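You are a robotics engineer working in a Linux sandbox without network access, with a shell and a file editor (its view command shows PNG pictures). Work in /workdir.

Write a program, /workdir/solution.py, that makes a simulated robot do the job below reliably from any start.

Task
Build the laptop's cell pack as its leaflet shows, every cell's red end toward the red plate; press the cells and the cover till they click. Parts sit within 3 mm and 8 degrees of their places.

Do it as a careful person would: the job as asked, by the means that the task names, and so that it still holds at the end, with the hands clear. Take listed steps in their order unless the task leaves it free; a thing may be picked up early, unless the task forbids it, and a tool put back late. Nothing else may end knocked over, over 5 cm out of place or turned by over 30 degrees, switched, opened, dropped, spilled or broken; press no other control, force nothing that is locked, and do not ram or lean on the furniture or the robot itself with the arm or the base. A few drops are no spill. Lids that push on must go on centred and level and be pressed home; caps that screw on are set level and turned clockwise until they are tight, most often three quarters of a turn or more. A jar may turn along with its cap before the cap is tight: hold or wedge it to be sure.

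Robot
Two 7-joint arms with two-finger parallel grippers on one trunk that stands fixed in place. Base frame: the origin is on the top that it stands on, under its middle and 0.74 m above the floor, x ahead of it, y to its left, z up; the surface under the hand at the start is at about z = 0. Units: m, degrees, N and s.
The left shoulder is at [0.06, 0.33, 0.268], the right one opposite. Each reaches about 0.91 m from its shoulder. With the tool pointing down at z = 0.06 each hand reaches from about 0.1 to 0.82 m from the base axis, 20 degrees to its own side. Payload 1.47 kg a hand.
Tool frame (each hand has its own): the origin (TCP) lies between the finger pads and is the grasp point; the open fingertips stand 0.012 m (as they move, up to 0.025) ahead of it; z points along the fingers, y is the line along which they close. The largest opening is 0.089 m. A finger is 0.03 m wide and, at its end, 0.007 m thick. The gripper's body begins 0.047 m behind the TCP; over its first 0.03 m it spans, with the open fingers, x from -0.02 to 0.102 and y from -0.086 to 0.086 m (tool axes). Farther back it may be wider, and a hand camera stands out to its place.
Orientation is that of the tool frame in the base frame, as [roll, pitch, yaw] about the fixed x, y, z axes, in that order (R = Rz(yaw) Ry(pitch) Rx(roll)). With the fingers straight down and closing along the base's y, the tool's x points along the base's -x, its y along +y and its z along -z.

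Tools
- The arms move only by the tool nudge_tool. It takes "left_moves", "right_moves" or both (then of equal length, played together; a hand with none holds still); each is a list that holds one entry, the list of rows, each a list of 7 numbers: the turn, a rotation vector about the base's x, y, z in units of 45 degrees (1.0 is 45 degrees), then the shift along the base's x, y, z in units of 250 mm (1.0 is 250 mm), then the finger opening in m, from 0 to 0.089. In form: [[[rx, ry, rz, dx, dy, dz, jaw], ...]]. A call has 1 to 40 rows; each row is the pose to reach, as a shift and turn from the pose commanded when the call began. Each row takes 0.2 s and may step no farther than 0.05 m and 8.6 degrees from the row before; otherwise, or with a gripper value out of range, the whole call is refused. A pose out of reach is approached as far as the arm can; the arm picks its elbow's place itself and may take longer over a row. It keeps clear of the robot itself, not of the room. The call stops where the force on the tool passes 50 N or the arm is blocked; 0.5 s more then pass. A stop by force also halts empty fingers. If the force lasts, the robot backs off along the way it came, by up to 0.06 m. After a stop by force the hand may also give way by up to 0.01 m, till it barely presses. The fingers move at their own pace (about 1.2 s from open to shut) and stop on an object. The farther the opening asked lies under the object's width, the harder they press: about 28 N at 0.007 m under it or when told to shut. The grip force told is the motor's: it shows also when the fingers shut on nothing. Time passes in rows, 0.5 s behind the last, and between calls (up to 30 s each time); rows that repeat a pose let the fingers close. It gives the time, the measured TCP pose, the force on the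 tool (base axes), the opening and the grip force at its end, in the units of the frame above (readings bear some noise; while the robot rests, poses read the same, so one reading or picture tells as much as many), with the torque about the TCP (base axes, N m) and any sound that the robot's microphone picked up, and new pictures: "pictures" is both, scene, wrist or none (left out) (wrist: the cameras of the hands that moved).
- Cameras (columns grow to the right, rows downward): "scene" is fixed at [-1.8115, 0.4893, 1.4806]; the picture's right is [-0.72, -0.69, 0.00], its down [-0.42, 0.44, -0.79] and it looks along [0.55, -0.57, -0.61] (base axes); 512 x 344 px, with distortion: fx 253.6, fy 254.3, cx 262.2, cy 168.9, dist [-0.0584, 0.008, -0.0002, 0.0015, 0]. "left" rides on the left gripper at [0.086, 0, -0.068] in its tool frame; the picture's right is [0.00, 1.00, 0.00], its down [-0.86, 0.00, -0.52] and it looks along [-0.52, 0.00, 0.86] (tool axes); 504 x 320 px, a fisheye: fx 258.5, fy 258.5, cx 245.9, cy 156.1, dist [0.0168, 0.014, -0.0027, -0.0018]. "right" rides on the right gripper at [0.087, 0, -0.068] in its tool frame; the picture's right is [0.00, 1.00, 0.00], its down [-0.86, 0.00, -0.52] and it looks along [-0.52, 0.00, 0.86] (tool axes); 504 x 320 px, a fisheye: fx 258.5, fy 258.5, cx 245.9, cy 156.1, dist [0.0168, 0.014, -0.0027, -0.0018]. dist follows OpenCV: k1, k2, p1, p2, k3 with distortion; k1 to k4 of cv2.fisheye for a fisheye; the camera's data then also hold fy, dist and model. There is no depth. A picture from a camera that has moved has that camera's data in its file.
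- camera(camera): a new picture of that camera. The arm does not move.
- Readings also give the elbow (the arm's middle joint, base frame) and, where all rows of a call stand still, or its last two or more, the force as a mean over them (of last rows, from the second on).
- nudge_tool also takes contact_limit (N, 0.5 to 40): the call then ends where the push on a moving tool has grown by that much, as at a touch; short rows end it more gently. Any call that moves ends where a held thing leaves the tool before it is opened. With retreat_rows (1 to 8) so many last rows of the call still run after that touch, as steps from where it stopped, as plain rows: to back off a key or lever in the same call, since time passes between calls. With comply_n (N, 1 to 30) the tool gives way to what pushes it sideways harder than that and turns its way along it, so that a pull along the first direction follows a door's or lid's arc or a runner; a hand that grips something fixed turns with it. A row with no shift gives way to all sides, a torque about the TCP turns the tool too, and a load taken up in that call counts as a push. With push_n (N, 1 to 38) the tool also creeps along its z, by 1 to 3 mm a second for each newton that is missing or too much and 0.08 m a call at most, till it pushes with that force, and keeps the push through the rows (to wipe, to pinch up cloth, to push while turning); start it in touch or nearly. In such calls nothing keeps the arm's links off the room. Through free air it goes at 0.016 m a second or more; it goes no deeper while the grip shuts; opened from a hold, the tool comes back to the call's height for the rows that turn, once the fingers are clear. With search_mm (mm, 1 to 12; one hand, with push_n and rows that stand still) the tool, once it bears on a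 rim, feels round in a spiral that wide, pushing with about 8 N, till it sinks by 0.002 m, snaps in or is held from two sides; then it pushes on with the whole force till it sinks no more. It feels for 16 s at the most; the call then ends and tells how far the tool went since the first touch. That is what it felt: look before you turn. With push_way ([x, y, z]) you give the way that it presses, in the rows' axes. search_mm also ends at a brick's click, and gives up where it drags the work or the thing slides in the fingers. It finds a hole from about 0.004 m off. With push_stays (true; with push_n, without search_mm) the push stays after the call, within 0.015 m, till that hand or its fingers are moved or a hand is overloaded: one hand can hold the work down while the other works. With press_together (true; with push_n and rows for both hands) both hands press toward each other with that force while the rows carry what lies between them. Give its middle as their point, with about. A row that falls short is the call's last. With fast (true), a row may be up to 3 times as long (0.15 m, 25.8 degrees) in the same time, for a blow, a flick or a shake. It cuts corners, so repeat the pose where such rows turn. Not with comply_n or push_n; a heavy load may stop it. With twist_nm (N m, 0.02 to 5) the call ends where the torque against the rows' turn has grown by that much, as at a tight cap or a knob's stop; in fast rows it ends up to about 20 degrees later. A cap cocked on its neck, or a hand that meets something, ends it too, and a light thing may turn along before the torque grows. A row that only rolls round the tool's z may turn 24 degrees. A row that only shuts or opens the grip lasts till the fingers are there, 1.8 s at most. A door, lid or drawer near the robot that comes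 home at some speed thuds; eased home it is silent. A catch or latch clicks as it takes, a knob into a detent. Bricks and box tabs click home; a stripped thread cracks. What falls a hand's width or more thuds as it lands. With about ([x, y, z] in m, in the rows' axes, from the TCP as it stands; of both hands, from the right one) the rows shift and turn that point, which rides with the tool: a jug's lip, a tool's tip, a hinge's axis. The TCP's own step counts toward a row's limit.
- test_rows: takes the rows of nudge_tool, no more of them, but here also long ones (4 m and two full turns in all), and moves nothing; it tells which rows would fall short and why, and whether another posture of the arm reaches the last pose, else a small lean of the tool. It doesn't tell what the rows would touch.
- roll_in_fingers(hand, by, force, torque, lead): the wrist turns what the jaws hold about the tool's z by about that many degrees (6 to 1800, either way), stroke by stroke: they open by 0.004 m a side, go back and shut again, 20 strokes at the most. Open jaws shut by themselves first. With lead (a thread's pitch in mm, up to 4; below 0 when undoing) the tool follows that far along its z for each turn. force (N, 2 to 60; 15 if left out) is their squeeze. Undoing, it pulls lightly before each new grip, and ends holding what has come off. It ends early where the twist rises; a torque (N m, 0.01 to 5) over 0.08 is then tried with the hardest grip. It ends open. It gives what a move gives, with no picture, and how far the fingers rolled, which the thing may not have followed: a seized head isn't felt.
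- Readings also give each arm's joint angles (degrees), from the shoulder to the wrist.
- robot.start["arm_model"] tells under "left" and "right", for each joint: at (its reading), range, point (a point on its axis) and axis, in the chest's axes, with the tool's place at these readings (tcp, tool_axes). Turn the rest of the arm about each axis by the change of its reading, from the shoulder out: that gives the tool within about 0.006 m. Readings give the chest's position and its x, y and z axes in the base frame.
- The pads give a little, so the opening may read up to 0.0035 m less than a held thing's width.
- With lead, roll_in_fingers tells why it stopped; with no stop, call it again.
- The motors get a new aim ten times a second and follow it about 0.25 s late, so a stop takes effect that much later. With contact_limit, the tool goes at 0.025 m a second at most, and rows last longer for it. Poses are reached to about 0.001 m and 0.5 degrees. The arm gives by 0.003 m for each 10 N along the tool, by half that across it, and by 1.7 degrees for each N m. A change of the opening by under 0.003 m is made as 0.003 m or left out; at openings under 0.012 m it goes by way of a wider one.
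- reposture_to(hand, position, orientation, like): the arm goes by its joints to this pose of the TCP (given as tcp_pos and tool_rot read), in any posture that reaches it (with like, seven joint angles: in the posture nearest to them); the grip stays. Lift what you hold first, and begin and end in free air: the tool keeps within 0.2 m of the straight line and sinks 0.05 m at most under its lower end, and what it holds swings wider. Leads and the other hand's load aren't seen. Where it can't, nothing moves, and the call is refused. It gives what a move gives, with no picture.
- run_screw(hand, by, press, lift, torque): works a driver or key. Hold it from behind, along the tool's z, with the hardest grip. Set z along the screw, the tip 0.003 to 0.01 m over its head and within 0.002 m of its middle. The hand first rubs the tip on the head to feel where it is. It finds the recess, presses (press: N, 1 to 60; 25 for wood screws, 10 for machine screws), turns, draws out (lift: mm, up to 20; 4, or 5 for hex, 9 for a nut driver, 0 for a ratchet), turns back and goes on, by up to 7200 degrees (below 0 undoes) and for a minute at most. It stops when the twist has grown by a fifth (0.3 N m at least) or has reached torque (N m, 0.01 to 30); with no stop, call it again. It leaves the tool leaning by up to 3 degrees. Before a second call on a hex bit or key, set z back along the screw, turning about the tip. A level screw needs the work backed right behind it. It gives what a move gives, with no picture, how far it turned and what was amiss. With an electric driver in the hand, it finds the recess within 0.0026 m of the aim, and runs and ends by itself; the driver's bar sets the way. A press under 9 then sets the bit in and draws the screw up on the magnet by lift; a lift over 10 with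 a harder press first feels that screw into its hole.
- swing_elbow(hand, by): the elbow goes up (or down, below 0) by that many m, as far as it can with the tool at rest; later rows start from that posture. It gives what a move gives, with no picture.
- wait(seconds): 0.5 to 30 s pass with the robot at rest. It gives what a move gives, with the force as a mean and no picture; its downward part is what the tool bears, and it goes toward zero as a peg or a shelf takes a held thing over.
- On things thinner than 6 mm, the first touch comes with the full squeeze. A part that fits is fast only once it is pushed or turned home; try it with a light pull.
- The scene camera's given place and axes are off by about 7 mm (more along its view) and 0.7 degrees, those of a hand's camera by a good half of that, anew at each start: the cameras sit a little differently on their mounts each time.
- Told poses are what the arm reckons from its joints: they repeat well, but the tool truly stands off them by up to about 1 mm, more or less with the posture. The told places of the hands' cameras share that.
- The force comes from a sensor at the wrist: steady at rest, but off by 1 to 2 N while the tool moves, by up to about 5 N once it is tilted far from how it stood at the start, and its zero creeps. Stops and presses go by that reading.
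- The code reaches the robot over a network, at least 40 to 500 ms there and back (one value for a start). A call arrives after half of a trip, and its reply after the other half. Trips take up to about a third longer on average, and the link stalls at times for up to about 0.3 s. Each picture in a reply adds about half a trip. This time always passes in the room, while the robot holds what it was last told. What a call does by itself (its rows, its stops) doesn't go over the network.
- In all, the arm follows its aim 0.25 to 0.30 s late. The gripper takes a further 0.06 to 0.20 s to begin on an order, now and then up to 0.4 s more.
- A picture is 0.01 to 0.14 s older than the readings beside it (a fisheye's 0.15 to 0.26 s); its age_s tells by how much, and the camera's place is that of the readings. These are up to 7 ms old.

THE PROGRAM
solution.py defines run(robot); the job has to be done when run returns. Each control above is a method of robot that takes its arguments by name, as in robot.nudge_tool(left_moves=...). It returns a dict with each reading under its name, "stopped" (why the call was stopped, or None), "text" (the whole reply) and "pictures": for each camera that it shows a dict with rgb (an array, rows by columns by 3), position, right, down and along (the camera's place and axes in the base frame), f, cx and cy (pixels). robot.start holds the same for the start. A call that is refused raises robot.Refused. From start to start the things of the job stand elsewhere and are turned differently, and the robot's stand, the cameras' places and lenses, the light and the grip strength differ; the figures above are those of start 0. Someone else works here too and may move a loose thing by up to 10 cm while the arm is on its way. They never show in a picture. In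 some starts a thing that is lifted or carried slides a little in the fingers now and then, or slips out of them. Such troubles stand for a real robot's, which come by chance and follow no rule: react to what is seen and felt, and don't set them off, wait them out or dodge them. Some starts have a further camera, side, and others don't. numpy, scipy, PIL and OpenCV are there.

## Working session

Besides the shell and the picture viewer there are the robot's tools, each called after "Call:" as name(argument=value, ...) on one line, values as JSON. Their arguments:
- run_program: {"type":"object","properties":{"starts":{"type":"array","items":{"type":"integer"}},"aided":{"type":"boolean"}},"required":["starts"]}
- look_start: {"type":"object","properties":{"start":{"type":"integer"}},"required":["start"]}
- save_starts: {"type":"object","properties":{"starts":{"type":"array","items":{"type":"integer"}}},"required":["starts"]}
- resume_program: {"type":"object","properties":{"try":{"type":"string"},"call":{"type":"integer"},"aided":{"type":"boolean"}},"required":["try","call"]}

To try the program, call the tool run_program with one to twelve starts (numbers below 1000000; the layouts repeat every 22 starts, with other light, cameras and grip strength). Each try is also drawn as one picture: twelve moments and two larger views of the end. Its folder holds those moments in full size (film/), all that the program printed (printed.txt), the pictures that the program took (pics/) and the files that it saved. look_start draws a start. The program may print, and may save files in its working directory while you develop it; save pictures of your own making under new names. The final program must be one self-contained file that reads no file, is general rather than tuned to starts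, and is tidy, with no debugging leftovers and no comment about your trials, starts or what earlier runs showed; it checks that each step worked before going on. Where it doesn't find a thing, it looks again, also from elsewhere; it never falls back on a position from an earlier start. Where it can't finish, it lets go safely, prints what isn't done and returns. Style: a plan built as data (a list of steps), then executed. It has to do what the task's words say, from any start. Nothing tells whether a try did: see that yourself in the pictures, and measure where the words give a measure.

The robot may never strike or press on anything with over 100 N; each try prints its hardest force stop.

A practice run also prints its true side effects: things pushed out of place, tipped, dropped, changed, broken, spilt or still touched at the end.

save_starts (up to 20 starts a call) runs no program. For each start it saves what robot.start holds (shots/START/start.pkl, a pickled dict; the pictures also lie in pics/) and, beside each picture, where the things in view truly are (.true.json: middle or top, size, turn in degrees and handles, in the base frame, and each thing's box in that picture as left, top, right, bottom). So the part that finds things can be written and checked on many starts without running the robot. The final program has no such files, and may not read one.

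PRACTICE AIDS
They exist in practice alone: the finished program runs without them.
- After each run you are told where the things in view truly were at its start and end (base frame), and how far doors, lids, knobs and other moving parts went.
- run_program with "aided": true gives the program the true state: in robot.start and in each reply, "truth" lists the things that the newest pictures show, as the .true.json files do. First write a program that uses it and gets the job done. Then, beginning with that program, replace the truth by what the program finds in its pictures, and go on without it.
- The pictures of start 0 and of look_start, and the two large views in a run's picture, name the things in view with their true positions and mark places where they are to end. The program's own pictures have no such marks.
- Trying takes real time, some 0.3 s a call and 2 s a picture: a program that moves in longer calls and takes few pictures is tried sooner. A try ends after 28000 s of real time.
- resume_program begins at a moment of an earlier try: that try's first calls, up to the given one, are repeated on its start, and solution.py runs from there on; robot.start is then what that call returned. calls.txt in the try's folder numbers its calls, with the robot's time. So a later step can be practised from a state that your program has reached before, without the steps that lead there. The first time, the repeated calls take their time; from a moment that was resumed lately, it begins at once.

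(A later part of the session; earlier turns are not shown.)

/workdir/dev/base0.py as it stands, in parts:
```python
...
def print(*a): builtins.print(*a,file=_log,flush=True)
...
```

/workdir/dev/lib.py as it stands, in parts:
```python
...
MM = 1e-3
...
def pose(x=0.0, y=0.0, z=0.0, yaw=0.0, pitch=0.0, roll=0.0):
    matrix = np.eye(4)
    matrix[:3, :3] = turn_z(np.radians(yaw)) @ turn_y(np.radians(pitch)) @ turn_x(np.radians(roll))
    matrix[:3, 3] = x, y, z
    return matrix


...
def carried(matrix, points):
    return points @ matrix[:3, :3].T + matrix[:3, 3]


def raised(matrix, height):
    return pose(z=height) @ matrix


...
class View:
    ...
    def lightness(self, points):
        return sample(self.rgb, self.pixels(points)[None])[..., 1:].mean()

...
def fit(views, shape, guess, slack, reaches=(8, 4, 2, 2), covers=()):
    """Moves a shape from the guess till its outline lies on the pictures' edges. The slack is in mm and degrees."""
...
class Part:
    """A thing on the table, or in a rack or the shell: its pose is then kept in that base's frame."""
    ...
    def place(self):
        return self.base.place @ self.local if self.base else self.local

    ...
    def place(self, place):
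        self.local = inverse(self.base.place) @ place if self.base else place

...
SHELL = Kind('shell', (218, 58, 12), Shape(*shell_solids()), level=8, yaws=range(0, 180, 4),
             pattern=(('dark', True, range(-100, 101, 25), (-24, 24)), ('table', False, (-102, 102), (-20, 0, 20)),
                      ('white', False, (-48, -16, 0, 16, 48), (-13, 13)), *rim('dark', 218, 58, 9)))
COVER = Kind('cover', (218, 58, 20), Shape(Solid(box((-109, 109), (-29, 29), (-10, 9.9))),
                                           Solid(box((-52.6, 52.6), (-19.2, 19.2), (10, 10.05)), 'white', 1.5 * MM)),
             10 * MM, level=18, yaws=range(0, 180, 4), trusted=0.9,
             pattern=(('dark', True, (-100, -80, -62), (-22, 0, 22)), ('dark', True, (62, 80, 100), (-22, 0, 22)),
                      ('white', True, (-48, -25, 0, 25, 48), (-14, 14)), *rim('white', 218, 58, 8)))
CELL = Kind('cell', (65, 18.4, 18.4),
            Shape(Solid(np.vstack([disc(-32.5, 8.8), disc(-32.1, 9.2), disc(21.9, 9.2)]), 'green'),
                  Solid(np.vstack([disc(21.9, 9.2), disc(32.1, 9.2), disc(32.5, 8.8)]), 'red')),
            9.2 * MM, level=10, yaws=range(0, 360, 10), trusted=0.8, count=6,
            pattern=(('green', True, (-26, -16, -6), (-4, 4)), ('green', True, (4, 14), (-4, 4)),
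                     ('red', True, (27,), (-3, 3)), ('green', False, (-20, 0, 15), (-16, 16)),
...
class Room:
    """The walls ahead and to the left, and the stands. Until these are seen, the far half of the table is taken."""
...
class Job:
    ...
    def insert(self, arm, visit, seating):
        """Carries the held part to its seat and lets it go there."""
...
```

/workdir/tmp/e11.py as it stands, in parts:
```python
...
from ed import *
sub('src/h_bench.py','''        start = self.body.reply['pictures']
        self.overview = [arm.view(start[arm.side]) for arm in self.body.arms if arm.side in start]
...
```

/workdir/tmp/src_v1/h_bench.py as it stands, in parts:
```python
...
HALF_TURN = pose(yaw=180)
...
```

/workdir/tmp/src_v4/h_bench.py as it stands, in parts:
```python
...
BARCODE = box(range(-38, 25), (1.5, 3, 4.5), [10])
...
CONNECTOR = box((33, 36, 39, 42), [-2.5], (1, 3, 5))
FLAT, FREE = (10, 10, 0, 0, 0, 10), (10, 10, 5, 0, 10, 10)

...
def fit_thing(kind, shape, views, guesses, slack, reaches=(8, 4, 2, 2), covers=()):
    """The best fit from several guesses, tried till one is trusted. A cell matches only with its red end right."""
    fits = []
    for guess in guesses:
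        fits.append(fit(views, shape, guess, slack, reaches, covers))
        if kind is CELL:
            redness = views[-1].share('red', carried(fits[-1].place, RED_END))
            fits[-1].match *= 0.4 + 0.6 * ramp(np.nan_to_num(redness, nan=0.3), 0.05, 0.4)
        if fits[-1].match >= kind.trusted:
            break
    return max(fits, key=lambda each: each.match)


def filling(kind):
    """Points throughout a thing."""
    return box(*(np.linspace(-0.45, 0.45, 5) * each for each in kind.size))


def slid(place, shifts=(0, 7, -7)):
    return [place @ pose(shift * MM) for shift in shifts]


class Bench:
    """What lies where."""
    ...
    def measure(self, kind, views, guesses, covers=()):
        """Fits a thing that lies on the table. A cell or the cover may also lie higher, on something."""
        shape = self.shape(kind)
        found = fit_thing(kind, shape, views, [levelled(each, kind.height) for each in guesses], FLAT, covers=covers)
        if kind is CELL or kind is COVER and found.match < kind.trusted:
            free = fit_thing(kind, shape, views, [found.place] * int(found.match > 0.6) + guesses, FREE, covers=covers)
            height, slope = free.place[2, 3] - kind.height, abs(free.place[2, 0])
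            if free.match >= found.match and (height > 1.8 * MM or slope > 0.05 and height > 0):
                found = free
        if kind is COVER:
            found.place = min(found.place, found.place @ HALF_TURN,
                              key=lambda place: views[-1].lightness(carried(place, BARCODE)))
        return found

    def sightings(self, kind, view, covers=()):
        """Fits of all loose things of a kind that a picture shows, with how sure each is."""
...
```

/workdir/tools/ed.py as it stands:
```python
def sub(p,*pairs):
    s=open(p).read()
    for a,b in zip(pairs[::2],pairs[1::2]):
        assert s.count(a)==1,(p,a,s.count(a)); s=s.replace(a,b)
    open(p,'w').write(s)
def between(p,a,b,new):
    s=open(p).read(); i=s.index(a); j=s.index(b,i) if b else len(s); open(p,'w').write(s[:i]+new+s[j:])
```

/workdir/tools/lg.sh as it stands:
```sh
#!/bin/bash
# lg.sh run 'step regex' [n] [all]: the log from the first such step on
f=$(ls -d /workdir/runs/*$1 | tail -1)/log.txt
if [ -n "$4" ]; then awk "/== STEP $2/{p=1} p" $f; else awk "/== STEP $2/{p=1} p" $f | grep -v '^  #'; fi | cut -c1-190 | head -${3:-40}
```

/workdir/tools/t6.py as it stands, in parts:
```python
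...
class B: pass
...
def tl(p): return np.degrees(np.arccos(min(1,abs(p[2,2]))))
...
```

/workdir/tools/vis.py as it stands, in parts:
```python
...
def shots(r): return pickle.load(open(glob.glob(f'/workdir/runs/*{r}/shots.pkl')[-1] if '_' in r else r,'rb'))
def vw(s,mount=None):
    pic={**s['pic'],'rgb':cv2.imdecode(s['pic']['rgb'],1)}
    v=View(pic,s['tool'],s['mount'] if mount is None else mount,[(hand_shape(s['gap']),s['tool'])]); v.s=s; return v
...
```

```bash
cd /workdir; for s in 18 7 20 3; do echo "=== $s"; tools/lg.sh 043_start$s cover 62 | grep -v 'STEP\|insert\|^ search\|^ recover' | cut -c1-170; done
```

```text
=== 18
 take cover (352.1 327.2 10.0|-91.3) right grasp (6.2 0.0 16.9|180.0) lean 20 0 open 76 cost 2.0 1.4 ['0.8']
   track cover True (352.3 328.1 10.0|-91.2) p-0.0 ERR[-0.1 0.3 0.0|-0.2] tilt0 0.87 0.94
   track cover True (352.0 328.3 10.0|-91.2) p-0.0 ERR[-0.3 0.0 0.0|-0.2] tilt0 0.94
!! DROP cover 0 (357.2 327.0 84.2|88.7)
!! truly (array([361., 336.,  10.]), -92.0, 0)
!! TROUBLE in advance : the cover has slipped out
   register cover ['(360.1 335.4 10.0|-92.3)'] 
 take cover (360.1 335.4 10.0|-92.3) right grasp (6.2 0.0 16.9|180.0) lean 20 0 open 76 cost 2.0 1.7 ['0.8']
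   track cover True (360.7 336.6 10.0|-92.3) p-0.0 ERR[-0.6 -0.4 0.0|-0.3] tilt0 1.00
   track cover True (360.7 336.6 10.0|-92.4) p-0.0 ERR[-0.6 -0.4 0.0|-0.4] tilt0 0.93
!! DROP cover 1 (349.8 332.0 99.6|87.6)
!! truly (array([358., 331.,  10.]), -91.0, 0)
!! TROUBLE in advance : the cover has slipped out
   register cover ['(357.3 330.6 10.0|-91.6)'] 
 take cover (357.3 330.6 10.0|-91.6) right grasp (6.2 0.0 16.9|180.0) lean 20 0 open 76 cost 2.0 1.7 ['0.8']
   track cover True (358.0 331.8 10.0|-91.3) p-0.0 ERR[-0.8 -0.0 0.0|-0.3] tilt0 1.00
   track cover True (357.7 331.7 10.0|-91.3) p-0.0 ERR[-0.7 -0.3 0.0|-0.3] tilt0 0.94
!! DROP cover 2 (260.4 328.0 83.2|89.3)
!! truly (array([222., 339.,  16.]), -97.0, 12)
!! TROUBLE in advance : the cover has slipped out
   register cover ['(218.2 339.8 10.0|82.7)'] 
 take cover (218.2 339.8 10.0|82.7) left grasp (6.2 0.0 16.9|180.0) lean 20 0 open 68 cost 10.5 6.5 ['2.6']
   track cover True (220.6 339.6 14.0|-97.4) p0.7 ERR[-0.4 -1.4 -2.0|-0.4] tilt12 0.87 0.77 0.72 0.92
!! TROUBLE in take : the cover has moved
 take cover (220.6 339.6 14.0|-97.4) right grasp (-15.0 0.0 18.0|-180.0) lean -0 -0 open 68 cost 9.8 5.5 ['2.5']
!! TROUBLE in travel : the left arm does not get to its posture
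   track cover True (219.9 337.2 10.0|-97.3) p-0.0 ERR[2.0 -1.9 -6.0|-0.3] tilt12 0.81 0.78 0.82 0.77 0.78 0.78
   track cover True (219.9 336.8 10.0|-97.3) p-0.0 ERR[2.5 -1.8 -6.0|-0.3] tilt12 0.80 0.81 0.79 0.79 0.81 0.80
!! TROUBLE in take : the fingers do not get down beside the cover
 take cover (219.9 336.8 10.0|-97.3) left grasp (-6.2 0.0 16.9|-0.0) lean 20 0 open 68 cost 10.5 6.6 ['3.0']
   track cover True (220.7 339.6 13.5|-97.4) p1.1 ERR[-0.4 -1.4 -2.5|-0.4] tilt12 0.88 0.72 0.88 0.90
   track cover True (220.5 339.6 14.6|-97.4) p0.8 ERR[-0.3 -1.6 -1.4|-0.4] tilt12 0.88 0.70 0.78 0.90
!! TROUBLE in take : the fingers do not get down beside the cover
 take cover (220.5 339.6 14.6|-97.4) right grasp (-15.0 0.0 18.0|-0.0) lean -0 0 open 68 cost 9.8 6.9 ['2.7']
!! TROUBLE in travel : the left arm does not get to its posture
   track cover True (219.9 340.9 10.0|-97.2) p-0.0 ERR[-1.6 -2.3 -6.0|-0.2] tilt12 0.70 0.77 0.88 0.87 0.88 0.76
   track cover True (219.6 340.9 10.0|-97.3) p-0.0 ERR[-1.6 -2.6 -6.0|-0.3] tilt12 0.74 0.76 0.85 0.85 0.74 0.85
!! TROUBLE in take : the fingers do not get down beside the cover
 take cover (219.6 340.9 10.0|-97.3) left grasp (-6.2 0.0 16.9|180.0) lean -20 0 open 76 cost 10.0 7.7 ['3.7']
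   track cover True (219.9 333.8 10.0|-97.5) p-0.0 ERR[5.4 -1.4 -6.0|-0.5] tilt12 0.89 0.64 0.88 0.88 0.88 0.63
   track cover True (221.0 341.2 15.0|-97.4) p-0.4 ERR[-2.1 -1.3 -1.0|-0.4] tilt12 0.67 0.67 0.86 0.86 0.86 0.87
   track cover True (220.4 335.1 14.7|-97.4) p-0.2 ERR[4.0 -1.1 -1.3|-0.4] tilt12 0.66 0.37 0.86 0.85 0.86 0.85
!! TROUBLE in take : the fingers do not get down beside the cover
 take cover (220.4 335.1 14.7|-97.4) left grasp (-6.2 -0.0 16.9|-0.0) lean 20 -0 open 76 cost 10.0 13.9 ['3.0']
   track cover True (220.5 339.9 13.4|-97.3) p1.4 ERR[-0.7 -1.6 -2.7|-0.3] tilt12 0.88 0.72 0.88 0.91
   track cover True (220.7 339.7 15.5|-97.3) p0.8 ERR[-0.5 -1.3 -0.6|-0.3] tilt12 0.82 0.61 0.72 0.91
   track cover True (220.7 339.5 14.9|-97.3) p0.3 ERR[-0.3 -1.4 -1.1|-0.3] tilt12 0.71 0.76 0.89 0.89 0.89 0.76
=== 7
 take cover (437.6 -39.9 10.0|88.8) left grasp (0.0 0.0 18.0|-0.0) lean -0 0 open 76 cost 0.0 1.1 ['0.3']
   track cover True (437.3 -41.1 10.0|88.9) p-0.0 ERR[-0.1 -0.3 0.0|-0.1] tilt0 0.85 1.00
   track cover True (437.5 -41.1 10.0|88.9) p-0.0 ERR[-0.1 -0.5 0.0|-0.1] tilt0 1.00
!! DROP cover 0 (439.6 -45.9 90.6|88.9)
!! truly (array([437., -52.,  10.]), 92.0, 0)
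!! TROUBLE in advance : the cover has slipped out
   register cover ['(437.2 -51.9 10.0|91.3)'] 
 take cover (437.2 -51.9 10.0|91.3) left grasp (0.0 0.0 18.0|-0.0) lean -0 0 open 76 cost 0.0 0.8 ['0.3']
   track cover True (437.5 -51.6 10.0|91.2) p-0.0 ERR[0.4 -0.5 0.0|-0.8] tilt0 1.00
   track cover True (437.6 -51.7 10.0|91.2) p-0.0 ERR[0.2 -0.6 0.0|-0.8] tilt0 1.00
!! DROP cover 1 (363.6 -83.8 101.8|12.5)
!! truly (array([355., -75.,  19.]), 15.0, 5)
!! TROUBLE in advance : the cover has slipped out
   register cover ['(353.7 -74.3 15.9|14.6)'] 
 take cover (353.7 -74.3 15.9|14.6) left grasp (0.0 0.0 18.0|-0.0) lean -0 0 open 76 cost 0.0 0.2 ['0.2']
   track cover True (355.4 -74.9 18.1|14.6) p4.2 ERR[0.5 0.0 -0.9|-0.4] tilt5 0.70 0.65 0.68 0.87 1.00
   track cover True (355.5 -74.9 18.5|14.6) p4.3 ERR[0.6 -0.0 -0.5|-0.4] tilt5 0.52 0.36 0.38 1.00
!! DROP cover 2 (289.0 -93.0 82.3|-61.7)
!! truly (array([ 275., -104.,   31.]), -57.0, 71)
!! TROUBLE in advance : the cover has slipped out
 press_home
   over left (0.0 0.0 50.0|-0.0) lean 0
   register cover [] 
   register cover [] 
   register cover [] 
   register cover [] 
   register cover [] 
   register cover [] 
   register cover [] 
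   register cover [] 
   register cover [] 
   register cover [] 
   register cover [] 
   register cover [] 
   register cover [] 
   register cover [] 
   register cover [] 
   register cover [] 
   register cover [] 
   register cover [] 
   register cover [] 
   register cover [] 
   register cover [] 
!! TROUBLE in press_home : the cover does not lie in its seat
 take cover (290.8 -95.1 65.7|-61.8) left grasp (0.0 0.3 18.0|-0.0) lean -0 2 open 76 cost 0.0 0.5 ['0.1']
   track cover False (290.8 -95.1 65.7|-61.8) p-6.0 ERR[-0.6 70.8 49.4|-4.8] tilt178 0.16 0.19 0.18 0.22 0.37 0.22
   track cover False (290.8 -95.1 65.7|-61.8) p-6.0 ERR[-0.6 70.8 49.4|-4.8] tilt178 0.16 0.19 0.18 0.22 0.37 0.22
   register cover [] 
   register cover [] 
=== 20
 take cover (359.6 -54.9 10.0|-80.8) left grasp (0.0 0.0 18.0|180.0) lean -0 0 open 76 cost 0.0 0.6 ['0.2']
   track cover True (359.3 -55.9 10.0|-80.9) p-0.0 ERR[0.9 0.1 0.0|0.1] tilt0 0.87 0.90
   track cover True (359.2 -56.0 10.0|-80.9) p-0.0 ERR[1.0 0.0 0.0|0.1] tilt0 0.95
!! DROP cover 0 (365.3 -59.2 75.7|99.3)
!! truly (array([371., -59.,  10.]), -81.0, 0)
!! TROUBLE in advance : the cover has slipped out
   register cover ['(371.1 -58.6 10.0|-81.2)'] 
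 take cover (371.1 -58.6 10.0|-81.2) left grasp (0.0 0.0 18.0|180.0) lean -0 0 open 76 cost 0.0 0.3 ['0.2']
   track cover True (371.1 -58.9 10.0|-81.2) p-0.0 ERR[-0.1 0.1 0.0|-0.2] tilt0 0.94
   track cover True (371.1 -59.0 10.0|-81.2) p-0.0 ERR[-0.0 0.1 0.0|-0.2] tilt0 0.95
!! DROP cover 1 (298.2 -73.1 101.3|87.5)
!! truly (array([296., -74.,  10.]), -102.0, 0)
!! TROUBLE in advance : the cover has slipped out
   register cover ['(296.4 -74.1 10.0|-101.9)'] 
 take cover (296.4 -74.1 10.0|-101.9) left grasp (0.0 0.0 18.0|180.0) lean -0 0 open 68 cost 0.5 0.3 ['0.2']
   track cover True (296.0 -74.4 10.0|-102.0) p-0.0 ERR[0.4 0.1 0.0|0.0] tilt0 1.00
   track cover True (296.1 -74.5 10.0|-102.0) p-0.0 ERR[0.5 0.2 0.0|-0.0] tilt0 1.00
!! DROP cover 2 (217.7 -83.8 80.2|72.0)
!! truly (array([242., -86.,  18.]), -103.0, 12)
!! TROUBLE in advance : the cover has slipped out
   register cover ['(244.2 -87.6 10.0|-103.4)'] 
 take cover (244.2 -87.6 10.0|-103.4) left grasp (0.0 0.0 18.0|180.0) lean -0 0 open 76 cost 8.0 0.3 ['0.1']
   track cover True (243.1 -87.6 13.4|-103.3) p-1.3 ERR[1.2 1.5 -4.7|-0.3] tilt12 0.87 0.80 0.69 0.82 0.80 0.80
   track cover True (243.2 -87.0 15.0|-103.3) p-1.3 ERR[0.7 1.4 -3.1|-0.3] tilt12 0.80 0.69 0.83 0.83 0.78 0.84
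!! DROP cover 3 (214.1 -81.5 104.2|72.4)
!! truly (array([226., -87.,  19.]), -104.0, 12)
!! TROUBLE in advance : the cover has slipped out
 press_home
   over left (-0.0 -0.0 50.0|180.0) lean 0
   wiggled (216.1 -88.5 55.8|75.9)
   register cover ['(232.6 -90.1 12.7|-102.4)'] 
!! TROUBLE in press_home : the cover does not lie in its seat
 take cover (232.6 -90.1 12.7|-102.4) left grasp (15.0 0.0 18.0|-180.0) lean -0 -0 open 76 cost 5.2 0.3 ['0.1']
   track cover True (232.0 -89.3 14.5|-102.3) p-2.0 ERR[0.9 1.3 -4.5|-0.3] tilt12 0.87 0.82 0.71 0.89 0.90
   track cover True (232.0 -89.0 15.3|-102.3) p-1.6 ERR[0.6 1.2 -3.7|-0.3] tilt12 0.81 0.68 0.87 0.87 0.79 0.88
   track shell True (211.0 -87.6 0.0|-107.7) p-0.0 ERR[-0.4 -0.1 0.0|0.3] tilt0 0.89
   hold cover  [0.0 -0.0 0.0|p0.0 y0.0] 0.73 0.67 0.85 0.85 0.49 0.24
   hold cover  [-0.0 0.0 0.0|p-0.0 y-0.0] 0.73 0.66 0.85 0.85 0.48 0.35
   book cover ERR[1.3 0.2 -0.9|-0.6] tilt7
   wiggled (206.9 -101.6 36.6|72.1)
   hold cover  [0.0 0.0 0.0|p0.0 y-0.0] 0.73 0.67 0.85 0.85 0.85 0.30
   book cover ERR[1.5 0.5 -1.4|0.2] tilt7
   wiggled (206.7 -102.9 35.6|72.5)
 press_home
   over left (-0.0 -0.0 50.0|180.0) lean 0
!! STOP 166 stopped in row 3 (left hand): the force on the tool passed its limit at 50 N (the readings are from after the stop); the commanded pose is now the measured on
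 withdraw
=== 3
 take cover (310.2 39.2 10.0|-86.3) right grasp (0.0 0.0 18.0|180.0) lean -0 0 open 76 cost 0.0 0.4 ['0.6']
   track cover True (310.5 38.4 10.0|-86.3) p-0.0 ERR[0.6 -0.5 0.0|1.7] tilt0 0.92 1.00
   track cover True (310.4 38.3 10.0|-86.3) p-0.0 ERR[0.6 -0.6 0.0|1.7] tilt0 1.00
!! DROP cover 0 (310.7 41.3 90.1|93.7)
!! truly (array([308.,  42.,  10.]), -85.0, 0)
!! TROUBLE in advance : the cover has slipped out
   register cover ['(308.3 42.0 10.0|-84.0)'] 
 take cover (308.3 42.0 10.0|-84.0) right grasp (0.0 0.0 18.0|180.0) lean -0 0 open 76 cost 0.0 0.3 ['0.5']
   track cover True (308.0 42.2 10.0|-84.0) p-0.0 ERR[-0.2 0.0 0.0|1.0] tilt0 0.97
   track cover True (308.1 42.0 10.0|-84.1) p-0.0 ERR[-0.0 0.1 0.0|0.9] tilt0 0.98
!! DROP cover 1 (267.1 46.3 101.9|87.4)
!! truly (array([265.,  50.,  10.]), -90.0, 0)
!! TROUBLE in advance : the cover has slipped out
   register cover ['(265.2 50.4 10.0|-88.4)'] 
 take cover (265.2 50.4 10.0|-88.4) right grasp (0.0 0.0 18.0|180.0) lean -0 0 open 76 cost 0.0 0.4 ['0.5']
   track cover True (265.2 50.1 10.0|-88.4) p-0.0 ERR[-0.1 0.2 0.0|1.6] tilt0 0.96
   track cover True (265.1 50.0 10.0|-88.4) p-0.0 ERR[0.0 0.1 0.0|1.6] tilt0 0.96
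!! DROP cover 2 (162.6 31.7 96.0|66.7)
!! truly (array([178.,  29.,  20.]), -111.0, 12)
!! TROUBLE in advance : the cover has slipped out
   register cover ['(178.9 27.8 12.9|-110.1)'] 
 take cover (178.9 27.8 12.9|-110.1) right grasp (15.0 0.0 18.0|-180.0) lean -0 -0 open 76 cost 4.9 0.3 ['1.0']
   track cover True (177.6 27.6 15.4|-110.0) p-2.2 ERR[1.3 0.1 -4.6|1.0] tilt12 0.82 0.71 0.88 0.88 0.81 0.69
   track cover True (177.7 28.2 17.1|-110.0) p-2.2 ERR[0.7 0.0 -3.0|1.0] tilt12 0.62 0.50 0.84 0.84 0.78 0.85
!! TROUBLE in take : the cover is not between the fingers
 take cover (177.7 28.2 17.1|-110.0) right grasp (0.0 -0.0 18.0|-0.0) lean -0 -0 open 76 cost 0.4 1.4 ['0.2']
   track cover True (180.7 30.9 14.0|-109.5) p-1.3 ERR[-2.5 1.0 -5.0|1.5] tilt12 0.84 0.84 0.85 0.83 0.83 0.84
   track cover True (180.2 29.4 16.6|-109.5) p-1.5 ERR[-0.9 1.0 -2.4|1.5] tilt12 0.52 0.63 0.80 0.80 0.81 0.81
   track cover True (180.3 29.7 15.4|-109.5) p-2.1 ERR[-1.3 1.0 -3.6|1.5] tilt12 0.53 0.62 0.80 0.79 0.80 0.75
!! DROP cover 3 (162.5 29.1 104.0|-112.5)
!! truly (array([179.,  26.,  17.]), -113.0, 10)
!! TROUBLE in advance : the cover has slipped out
   register cover ['(180.1 22.7 10.0|-112.1)'] 
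 take cover (180.1 22.7 10.0|-112.1) right grasp (0.0 0.0 18.0|180.0) lean -0 0 open 76 cost 8.0 0.4 ['0.2']
   track cover True (178.1 22.8 10.0|-112.2) p-0.0 ERR[3.3 0.4 -7.0|0.8] tilt10 0.69 0.87 0.86 0.85 0.86 0.86
   track cover True (178.7 24.5 15.5|-112.2) p-0.2 ERR[1.5 0.3 -1.5|0.8] tilt10 0.66 0.53 0.83 0.83 0.79 0.66
   track cover True (178.5 24.3 15.6|-112.2) p-0.0 ERR[1.8 0.2 -1.4|0.8] tilt10 0.74 0.58 0.81 0.81 0.78 0.81
   track shell True (162.0 30.0 0.0|-112.8) p-0.0 ERR[2.2 -0.2 0.0|1.2] tilt0 0.97
   hold cover  [0.0 0.0 0.0|p-0.0 y0.0] 0.76 0.64 0.79 0.77 0.48 0.34
   hold cover  [0.0 0.0 0.0|p-0.0 y0.0] 0.76 0.64 0.79 0.78 0.48 0.34
   book cover ERR[0.7 -0.7 -1.5|0.4] tilt9
   wiggled (161.9 29.6 36.8|67.4)
   hold cover  [0.0 0.0 0.0|p-0.0 y0.0] 0.76 0.62 0.79 0.77 0.48 0.34
   book cover ERR[0.7 -0.4 -1.2|0.2] tilt9
   wiggled (161.2 30.0 36.7|67.6)
   hold cover  [0.0 -0.0 -0.0|p0.0 y0.0] 0.76 0.63 0.79 0.78 0.46 0.34
   book cover ERR[0.7 -0.3 -1.6|0.0] tilt9
```

View /workdir/runs/043_start18/film.png

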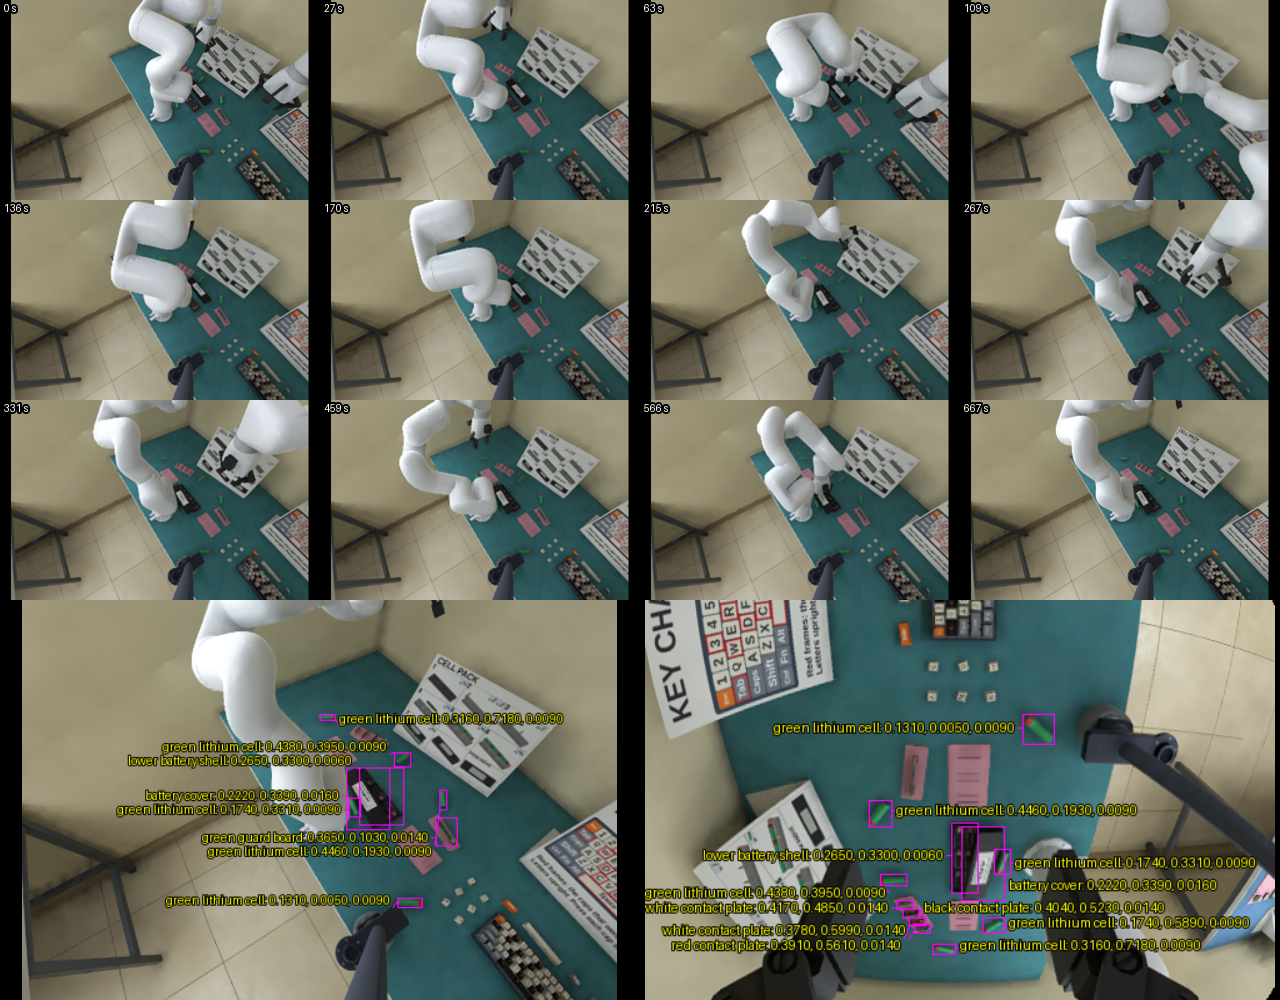

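```bash
cd /workdir; cat src/d_vision.py; cat tools/t6.py
```

```text
# ---------------------------------------------------------------- pictures

TABLE_COLOUR = np.array([48.0, 90.0, 90.0], np.float32)
CAMERA_MOUNT = pose(0.0865, 0, -0.0685, pitch=-31.13) @ pose(yaw=90)

# For each paint: the mixes of red, green and blue in which it stands out, and the least step that counts as an edge.
PAINTS = {'green': ([(0, 1, -1)], 10), 'red': ([(1, -1.2, 0)], 18), 'pink': ([(1, -1, 0)], 18),
          'white': ([(0.1, 0.5, 0.4)], 22), 'case': ([(0.75, -0.5, -0.5)], 7),
          'black': ([(-0.33, -0.33, -0.33), (1.5, -1, -1)], 14),
          'front strip': ([(0.1, 0.5, 0.4)], 18), 'rear strip': ([(0.1, 0.5, 0.4)], 18)}


def ramp(values, low, high):
    return np.clip((values - low) / (high - low), 0, 1)


def sample(image, pixels):
    pixels = pixels.astype(np.float32)
    return cv2.remap(image, pixels[..., 0], pixels[..., 1], cv2.INTER_LINEAR, borderMode=cv2.BORDER_REPLICATE)


class View:
    """A picture of a hand's camera, its colours balanced by the table's."""

    def __init__(self, picture, tool, mount, covers=(), load=()):
        self.tool, self.mount = tool, mount
        self.covers, self.load = list(covers), list(load)
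        self.focal = np.array([picture['f'], picture['fy']])
        self.centre = np.array([picture['cx'], picture['cy']])
        self.lens = np.r_[1.0, picture['dist']]
        rgb = picture['rgb'].astype(np.float32)
        red, green, blue = cv2.split(cv2.GaussianBlur(rgb, (0, 0), 1.5))
        table = (green > 1.3 * red) & (blue > 1.25 * red) & (blue > 0.8 * green) & (green > 25)
        self.rgb = rgb * (TABLE_COLOUR / np.median(rgb[table], 0) if table.sum() > 500 else 1.0)
        self.size = np.array(rgb.shape[1::-1])

    @property
    def camera(self):
        return self.tool @ self.mount

    def pixels(self, points, camera=None):
        seen = carried(inverse(self.camera if camera is None else camera), points)
        off_axis = np.maximum(np.hypot(seen[..., 0], seen[..., 1]), 1e-9)
        angle = np.minimum(np.arctan2(off_axis, seen[..., 2]), 1.45)
        scale = angle * np.polyval(self.lens[::-1], angle ** 2) / off_axis
        return self.centre + self.focal * seen[..., :2] * scale[..., None]

    def shows(self, points, border=6):
        """Which points lie in the picture with nothing of the robot in front of them."""
        pixels = self.pixels(points)
        shown = ((pixels > border) & (pixels < self.size - border)).all(-1)
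        shown &= np.linalg.norm(pixels - self.centre, axis=-1) < 0.55 * self.size[0]
        for shape, place in self.covers + self.load:
            shown[shown] = ~shape.hides(place, self.camera[:3, 3], points[shown])
        return shown

    def share(self, colour, points):
        """How much of a colour the picture has at these points; not a number where too few are seen."""
        shown = self.shows(points)
        if shown.mean() < 0.4:
            return np.nan
        return sample(self.classes[colour], self.pixels(points[shown])[None]).mean()

    def lightness(self, points):
        return sample(self.rgb, self.pixels(points)[None])[..., 1:].mean()

    @cached_property
    def classes(self):
        """How much each pixel looks like each of the job's colours, from 0 to 1."""
        red, green, blue = cv2.split(np.log(cv2.GaussianBlur(self.rgb, (0, 0), 0.7) + 3))
        warm, cold, light = red - green, blue - green, green - np.log(TABLE_COLOUR[1])
        grey = ramp(abs(warm), 0.32, 0.18) * ramp(abs(cold + 0.04), 0.3, 0.2)
        return {'table': ramp(warm, -0.25, -0.42) * ramp(cold, -0.28, -0.16),
                'green': ramp(warm, -0.15, -0.4) * ramp(cold, -0.16, -0.3),
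                'red': ramp(warm - cold, 0.35, 0.6) * ramp(warm, 0.15, 0.4),
                'pink': ramp(warm, 0.15, 0.28) * ramp(warm - cold, 0.6, 0.45) * ramp(cold, -0.08, 0.0),
                'white': grey * ramp(light, 0.15, 0.45),
                'dark': ramp(warm, -0.42, -0.25) * ramp(light, 0.0, -0.35),
                'black': ramp(warm, -0.45, -0.28) * ramp(warm, 0.3, 0.15) * ramp(light, 0.15, -0.1),
                'pale': ramp(warm, -0.4, -0.25) * ramp(warm, 0.25, 0.12) * ramp(light, -0.15, 0.2),
                'dim': ramp(light, 0.05, -0.6)}


# ---------------------------------------------------------------- shapes, and fitting them to pictures

class Solid:
    """A convex body. With a paint, its outline is looked for; without one, it only hides what lies behind it."""

    def __init__(self, corners, paint=None, spacing=2.5 * MM):
        hull = ConvexHull(corners)
        self.corners, self.paint, self.spacing, self.faces = corners, paint, spacing, hull.equations
        self.planes = np.unique(hull.equations.round(9), axis=0)
        points, directions, faces = [], [], []
        for face, k in product(range(len(hull.simplices)) if paint else (), range(3)):
            other = hull.neighbors[face, k]
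            if face < other and not np.allclose(self.faces[face], self.faces[other], atol=1e-7):
                start, end = corners[np.delete(hull.simplices[face], k)]
                length = np.linalg.norm(end - start)
                count = int(np.ceil(length / spacing)) if length > 0.3 * MM else 0
                for share in (np.arange(count) + 0.5) / max(count, 1):
                    points.append(start + share * (end - start))
                    directions.append((end - start) / length)
                    faces.append((face, other))
        self.points, self.directions, self.sides = np.array(points), np.array(directions), np.array(faces)

    def outline(self, eye):
        """Points on the outline as seen from the eye, the outline's direction there and the way out of it."""
        facing = (self.faces[:, :3] @ eye + self.faces[:, 3] > 0)[self.sides]
        on = facing[:, 0] != facing[:, 1]
        outward = unit(np.cross(self.directions[on], self.points[on] - eye))
        outward *= np.sign(((self.points[on] - self.corners.mean(0)) * outward).sum(1, keepdims=True))
        return self.points[on], self.directions[on], outward

    def gaps(self, points):
        return (points @ self.planes[:, :3].T + self.planes[:, 3]).max(-1)

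    def moved(self, place):
        return Solid(carried(place, self.corners), self.paint, self.spacing)

    def hides(self, eye, points, grown=0.0):
        at_eye = self.planes[:, :3] @ eye + self.planes[:, 3] - grown
        at_points = points @ self.planes[:, :3].T + self.planes[:, 3] - grown
        with np.errstate(divide='ignore', invalid='ignore'):
            crossing = at_eye / (at_eye - at_points)
        enters = np.where((at_eye > 0) & (at_points <= 0), crossing, 0.0).max(-1)
        leaves = np.where((at_eye <= 0) & (at_points > 0), crossing, 1.0).min(-1)
        return (enters < leaves) & ~((at_eye > 0) & (at_points > 0)).any(-1)


class Shape:
    """Solids that move as one. The shell's case is open at the top, and does not hide what lies in it."""

    def __init__(self, *solids, margin=1.2 * MM):
        self.solids, self.margin = solids, margin

    def hides(self, place, eye, points):
        eye, points = carried(inverse(place), eye), carried(inverse(place), points)
        return np.any([solid.hides(eye, points, self.margin) for solid in self.solids], 0)

    def outline(self, eye):
        found = []
        for solid in (solid for solid in self.solids if solid.paint):
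            points, directions, outward = solid.outline(eye)
            toward, beside = unit(eye - points), points + 0.6 * MM * outward
            clear = np.ones(len(points), bool)
            for other in self.solids:
                if other is not solid and (other.paint != 'case' or solid.paint == 'case'):
                    clear &= ~other.hides(eye, points + 0.3 * MM * toward, -0.05 * MM)
                    if other.paint is None:
                        clear &= ~other.hides(eye, beside + 0.3 * MM * toward, 0.1 * MM)
                    elif other.paint == solid.paint:
                        clear &= ~other.hides(eye, 2 * beside - eye, 0.1 * MM)
            found.append((points[clear], directions[clear], outward[clear], np.full(clear.sum(), solid.paint)))
        return [np.concatenate(column) for column in zip(*found)]


@dataclass
class Edges:
    """Outline points of a shape, and the edges that a picture has across them."""
    view: View
    points: np.ndarray
    normals: np.ndarray
    found: np.ndarray
    clear: np.ndarray

    def misses(self, place, camera=None):
        return ((self.view.pixels(carried(place, self.points), camera) - self.found) * self.normals).sum(1)


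def find_edges(view, shape, place, reach, covers=()):
    """Looks for edges of the right paint within so many pixels of the shape's outline."""
    eye = view.camera[:3, 3]
    points, directions, outward, paints = shape.outline(carried(inverse(place), eye))
    shown = view.shows(carried(place, points))
    for cover, cover_place in covers:
        shown &= ~cover.hides(cover_place, eye, carried(place, points))
    points, directions, outward, paints = points[shown], directions[shown], outward[shown], paints[shown]
    pixels = view.pixels(carried(place, points))
    if not len(points):
        return Edges(view, points, pixels, pixels, shown[shown])
    along = unit(view.pixels(carried(place, points + MM * directions)) - pixels)
    normals = along[:, ::-1] * [1, -1]
    normals *= np.sign(((view.pixels(carried(place, points + MM * outward)) - pixels) * normals).sum(1))[:, None]
    offsets = np.arange(-reach - 1.5, reach + 1.6, 0.5)
    across = pixels[:, None] + offsets[:, None] * normals[:, None]
    steps = np.zeros((len(points), len(offsets) - 4))
    for paint in set(paints):
        mine, (mixes, least) = paints == paint, PAINTS[paint]
        colours = sum(sample(view.rgb, across[mine] + k * along[mine, None]) for k in (-1.2, 0, 1.2)) / 3
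        profile = colours @ np.transpose(mixes)
        steps[mine] = (profile[:, :-4] + profile[:, 1:-3] - profile[:, 3:-1] - profile[:, 4:]).max(-1) / least
    offsets = offsets[2:-2]
    peaks = (steps[:, 1:-1] >= steps[:, :-2]) & (steps[:, 1:-1] > steps[:, 2:])
    best = (peaks * np.maximum(steps[:, 1:-1], 0) / (1 + (offsets[1:-1] / reach) ** 2)).argmax(1) + 1
    rows = np.arange(len(points))
    before, peak, after = (steps[rows, best + k] for k in (-1, 0, 1))
    offset = offsets[best] + 0.25 * np.clip((after - before) / np.maximum(2 * peak - before - after, 1e-6), -1, 1)
    return Edges(view, points, normals, pixels + offset[:, None] * normals, peaks[rows, best - 1] & (peak > 1))


def solve(misses, start, slack, scale):
    """Robust least squares. The unknowns are expected within their slack of zero; scale is an ordinary miss."""
    values, free = np.array(start, float), np.flatnonzero(slack)
    firmness = 1 / np.asarray(slack, float)[free] ** 2
    missed = misses(values)
    slopes = np.stack([(misses(values + 0.01 * np.eye(len(values))[k]) - missed) / 0.01 for k in free], 1)
    step = np.zeros(len(free))
    for _ in range(6):
        weights = 1 / (1 + ((missed + slopes @ step) / scale) ** 2) ** 2 / max(1.0, scale) ** 2
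        normal = slopes.T @ (slopes * weights[:, None]) + np.diag(firmness)
        step = -np.linalg.solve(normal, slopes.T @ (weights * missed) + firmness * values[free])
    values[free] += step
    return values


@dataclass
class Fit:
    place: np.ndarray
    match: float


def fit(views, shape, guess, slack, reaches=(8, 4, 2, 2), covers=()):
    """Moves a shape from the guess till its outline lies on the pictures' edges. The slack is in mm and degrees."""
    values, slack = np.zeros(7), np.r_[slack, 0.3]
    for reach in reaches:
        edges = [find_edges(view, shape, guess @ small_move(values[:6]), reach, covers) for view in views]

        def misses(trial):
            place = guess @ small_move(trial[:6])
            return np.concatenate([each.misses(place)[each.clear] for each in edges]) + trial[6]

        values = solve(misses, values, slack, 0.5 * reach)
    count = sum(len(each.points) for each in edges)
    return Fit(guess @ small_move(values[:6]), (abs(misses(values)) < 1.0).sum() / max(count, 25))


def agreement(views, shape, place):
    """The share of a shape's outline that lies on the pictures' edges."""
    edges = [find_edges(view, shape, place, 2) for view in views]
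    on = np.concatenate([each.clear & (abs(each.misses(place)) < 1.0) for each in edges])
    return on.sum() / max(len(on), 25)


def adjust_mount(views, shape, places, anchor):
    """The camera's true mount, from pictures of one thing whose place in each is known roughly; and the worst match."""
    mount, values = views[0].mount, np.zeros(13)
    slack = [4, 4, 4, 0.8, 0.8, 0.8, 20, 20, 0, 0, 0, 10, 0.3]
    for scale in (8, 2, 1, 1, 1):
        edges = [find_edges(view, shape, place, 2) for view, place in zip(views, places)]

        def misses(trial):
            moved, place = mount @ small_move(trial[:6]), anchor @ small_move(trial[6:12])
            return [each.misses(place, each.view.tool @ moved)[each.clear] + trial[12] for each in edges]

        values = solve(lambda trial: np.concatenate(misses(trial)), values, slack, scale)
        if scale == 1:
            to_seen = mount @ inverse(mount @ small_move(values[:6]))
            places = [view.tool @ to_seen @ inverse(view.tool) @ anchor @ small_move(values[6:12]) for view in views]
    matches = [(abs(missed) < 1).sum() / max(len(each.points), 25) for missed, each in zip(misses(values), edges)]
    return mount @ small_move(values[:6]), anchor @ small_move(values[6:12]), min(matches)


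# replays stray_fits on stored calls
from vis import *
import lib,sys
NAMES = {'guard board': 'guard', 'red plate': 'red con', 'black plate': 'black con', 'white plate': 'white con'}
KINDS={k.name:k for k in (SHELL,COVER,CELL,PLATE_RACK,BOARD_RACK,CELL_REST,*THIN)}
class B: pass
STANDS={}
def calls(batches):
    for b in batches:
        for d in sorted(glob.glob(f'/workdir/runs/{b}*')):
            try: S=shots(d.split('/')[-1])
            except Exception: continue
            import re
            STANDS[id(S)]=[pose(float(x)/1e3,float(y)/1e3,0,float(a)) for x,y,a in re.findall(r'\((\S+) (\S+) \S+\|(\S+?)\)',[l for l in open(d+'/log.txt') if '   room ' in l][0])]
            for i,s in enumerate(S):
                for c in s.get('stray',[]): yield d.split('/')[-1],i,c,S
def bench_for(c,S):
    import re
    c['stands']=STANDS[id(S)]
    body=B(); body.room=Room(); body.room.stands=c['stands']; body.room.walls=np.array([2.,2.]); body.random=np.random.default_rng(0)
    bench=Bench(body); bench.parts=[Part(KINDS[n],p) for n,p in c['parts']]
    if not bench.every(BOARD) and c['kind']!='guard board': bench.parts+=[Part(BOARD,pose(z=.014),r) for r in bench.every(BOARD_RACK)]
    views=[vw(S[n]) for n in c['views']]
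    for v in views: v.covers+=[(STAND.shape,p) for p in c['stands']]
    return bench,views
def truth(c,S,bench):
    ts=[t for n in c['views'] for t in S[n]['truth'] if NAMES[c['kind']] in t['name'] and 'centre' in t]
    ts=[t for t in ts if not any(p.kind.name==c['kind'] and np.linalg.norm(p.place[:3,3]-t['centre'])<.006 for p in bench.parts)]
    return min(ts,key=lambda t:np.linalg.norm(np.array(t['centre'])-c['middle']),default=None)
def tl(p): return np.degrees(np.arccos(min(1,abs(p[2,2]))))
if __name__=='__main__':
    only=sys.argv[2] if len(sys.argv)>2 else ''; mode=sys.argv[3] if len(sys.argv)>3 else 'close'
    for r,i,c,S in calls(sys.argv[1].split(',')):
        if only not in c['kind'] or (c['reach']<.05)!=(mode=='close') or not c['views']: continue
        bench,views=bench_for(c,S); t=truth(c,S,bench); t0=time.time()
        fits=bench.stray_fits(KINDS[c['kind']],views,c['middle'],c['reach'])
        there=t and abs(np.array(t['centre'])-c['middle'])[:2].max()<c['reach']+.01
        good=[(a,f) for a,f in fits if there and np.linalg.norm(f.place[:3,3]-t['centre'])<.012]
        bad=[(a,f) for a,f in fits if not t or np.linalg.norm(f.place[:3,3]-t['centre'])>.025]
        g=good[0] if good else None
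        print(r[:3],r[9:],i,c['kind'][:5],(f"z{t['centre'][2]*1e3:.0f} t{min(t['tilt'],180-t['tilt'])}" if there else '-'),
              (f"GOOD {g[0]:.2f} m{g[1].match:.2f} e{np.linalg.norm(g[1].place[:3,3]-t['centre'])*1e3:.1f} t{tl(g[1].place):.0f}" + ('' if g[1] is fits[0][1] else ' NOTFIRST') if g else 'MISSED' if there else ''),
              f"bad {bad[0][0]:.2f} m{bad[0][1].match:.2f}" if bad else '',flush=True)
```

```bash
cd /workdir; cat > tmp/e1.py <<'EOF'
import sys; sys.path.insert(0,'tools')
from ed import *
p='src/h_bench.py'
between(p,"        if kind is CELL or kind is COVER and found.match < kind.trusted:","        return found\n\n    def sightings",'''        if kind is CELL:
            free = fit_thing(kind, shape, views, [found.place] * int(found.match > 0.6) + guesses, SLOPING, covers=covers)
            height, slope = free.place[2, 3] - kind.height, abs(free.place[2, 0])
            if free.match >= found.match and (height > 1.8 * MM or slope > 0.05 and height > 0):
                found = free
        if kind is COVER:
            guesses = guesses + [raised(found.place, 7 * MM) @ pose(roll=roll) for roll in (14, -14)]
            free = max((fit(views, shape, guess, FREE, covers=covers) for guess in guesses), key=lambda each: each.match)
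            if free.match > found.match + 0.02 and free.place[2, 3] > kind.height + 3 * MM:
                found = free
            found.place = min(found.place, found.place @ HALF_TURN,
                              key=lambda place: views[-1].lightness(carried(place, BARCODE)))
''')
sub(p,"FLAT, FREE = (10, 10, 0, 0, 0, 10), (10, 10, 5, 0, 10, 10)","FLAT, SLOPING, FREE = (10, 10, 0, 0, 0, 10), (10, 10, 5, 0, 10, 10), (10, 10, 5, 10, 10, 10)")
EOF
python3 tmp/e1.py; tools/build.sh; cat > tools/t9.py <<'EOF'
# cover fits on stored shots
from t6 import *
for r in sys.argv[1:]:
    S=shots(r); n=0
    for i,s in enumerate(S):
        t=[t for t in s['truth'] if 'cover' in t['name'] and 'centre' in t]; sh=[t for t in s['truth'] if 'shell' in t['name'] and 'centre' in t]
        if not t or s['held'] or s['tag']!='cover' or t[0]['tilt']>60 or s['gap']<.03: continue
        t=t[0]; n+=1
        if n>14: break
        body=B(); body.room=Room(); body.room.stands=[]; b=Bench(body)
        if sh: b.parts=[Part(SHELL,pose(*sh[0]['centre'][:2],0,sh[0]['yaw']))]
        v=vw(s); t0=time.time(); f=b.sightings(COVER,v)
        if not f: print(r,i,'z%.0f'%(s['tool'][2,3]*1e3),'none',t['tilt']); continue
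        f=max(f,key=lambda e:e[0])[1]; g=b.measure(COVER,[v],slid(f.place))
        print(r,i,'z%.0f'%(s['tool'][2,3]*1e3),'true z%.0f t%d'%(t['centre'][2]*1e3,t['tilt']),*['| m%.2f e%s t%.0f'%(x.match,np.round((x.place[:3,3]-t['centre'])*1e3,1),tl(x.place)) for x in (f,g)],'%.1fs'%(time.time()-t0))
EOF
python3 tools/t9.py 043_start18 043_start20 043_start3
```

```text
043_start18 23 z97 true z10 t0 | m0.94 e[0.3 0.1 0. ] t0 | m0.94 e[0.3 0.1 0. ] t0 0.1s
043_start18 24 z58 none 0
043_start18 26 z240 true z10 t0 | m1.00 e[-0.9 -0.6  0. ] t0 | m1.00 e[-0.9 -0.6  0. ] t0 0.2s
043_start18 27 z97 true z10 t0 | m1.00 e[-0.3  0.6  0. ] t0 | m1.00 e[-0.3  0.6  0. ] t0 0.1s
043_start18 28 z59 none 0
043_start18 30 z240 true z10 t0 | m1.00 e[-0.7 -0.4  0. ] t0 | m1.00 e[-0.7 -0.4  0. ] t0 0.2s
043_start18 31 z97 true z10 t0 | m1.00 e[-0.   0.8  0. ] t0 | m1.00 e[-0.   0.8  0. ] t0 0.1s
043_start18 32 z59 none 0
043_start18 34 z240 true z16 t12 | m1.00 e[-2.4  0.8 -1.4] t11 | m1.00 e[-2.1  0.9 -0.5] t12 0.2s
043_start18 35 z97 true z16 t12 | m1.00 e[0.2 0.4 0.2] t12 | m1.00 e[0.2 0.3 0.6] t12 0.1s
043_start18 36 z102 true z16 t12 | m0.77 e[-2.9 -8.2 -6. ] t0 | m1.00 e[-0.4 -0.5 -2.1] t12 0.1s
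043_start18 37 z60 none 12
043_start18 38 z97 true z16 t12 | m1.00 e[ 0.3  0.4 -0.1] t12 | m1.00 e[0.3 0.3 0.3] t12 0.1s
043_start18 39 z63 none 12
043_start20 21 z98 true z10 t0 | m0.90 e[ 0.3 -0.9  0. ] t0 | m0.90 e[ 0.3 -0.9  0. ] t0 0.1s
043_start20 22 z60 none 0
043_start20 24 z240 true z10 t0 | m1.00 e[0.1 0.4 0. ] t0 | m1.00 e[0.1 0.4 0. ] t0 0.2s
043_start20 25 z98 true z10 t0 | m0.94 e[0.1 0.1 0. ] t0 | m0.94 e[0.1 0.1 0. ] t0 0.1s
043_start20 26 z60 none 0
043_start20 28 z240 true z10 t0 | m1.00 e[ 0.4 -0.1  0. ] t0 | m1.00 e[ 0.4 -0.1  0. ] t0 0.2s
043_start20 29 z98 true z10 t0 | m1.00 e[-0.  -0.4  0. ] t0 | m1.00 e[-0.  -0.4  0. ] t0 0.1s
043_start20 30 z60 none 0
043_start20 32 z240 true z18 t12 | m1.00 e[ 0.4 -1.1 -3.9] t11 | m1.00 e[ 0.4 -0.6 -2.3] t11 0.2s
043_start20 33 z98 true z18 t12 | m0.82 e[-0.6 -8.7 -8. ] t0 | m1.00 e[-0.2 -0.7 -2.1] t12 0.1s
043_start20 34 z64 none 12
043_start20 36 z80 none 12
043_start20 37 z240 true z19 t12 | m1.00 e[ 0.1 -0.4 -1.9] t11 | m1.00 e[-0.  -0.5 -2.1] t11 0.2s
043_start20 38 z102 none 12
043_start3 23 z98 true z10 t0 | m1.00 e[-0.5 -0.6  0. ] t0 | m1.00 e[-0.5 -0.6  0. ] t0 0.1s
043_start3 24 z60 none 0
043_start3 26 z240 true z10 t0 | m1.00 e[0.3 0.  0. ] t0 | m1.00 e[0.3 0.  0. ] t0 0.2s
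043_start3 27 z98 true z10 t0 | m0.97 e[-0.   0.2  0. ] t0 | m0.97 e[-0.   0.2  0. ] t0 0.1s
043_start3 28 z60 none 0
043_start3 30 z240 true z10 t0 | m1.00 e[0.2 0.4 0. ] t0 | m1.00 e[0.2 0.4 0. ] t0 0.2s
043_start3 31 z98 true z10 t0 | m0.96 e[0.2 0.1 0. ] t0 | m0.96 e[0.2 0.1 0. ] t0 0.1s
043_start3 32 z60 none 0
043_start3 34 z240 true z20 t12 | m1.00 e[-0.4  0.5 -2.8] t11 | m1.00 e[-0.5  0.5 -3.1] t12 0.2s
043_start3 35 z102 none 12
043_start3 36 z66 none 12
043_start3 37 z105 true z19 t12 | m1.00 e[-0.3  1.3 -1.3] t12 | m1.00 e[-0.3  1.3 -1.3] t12 0.1s
043_start3 38 z64 none 12
043_start3 39 z66 none 12
```

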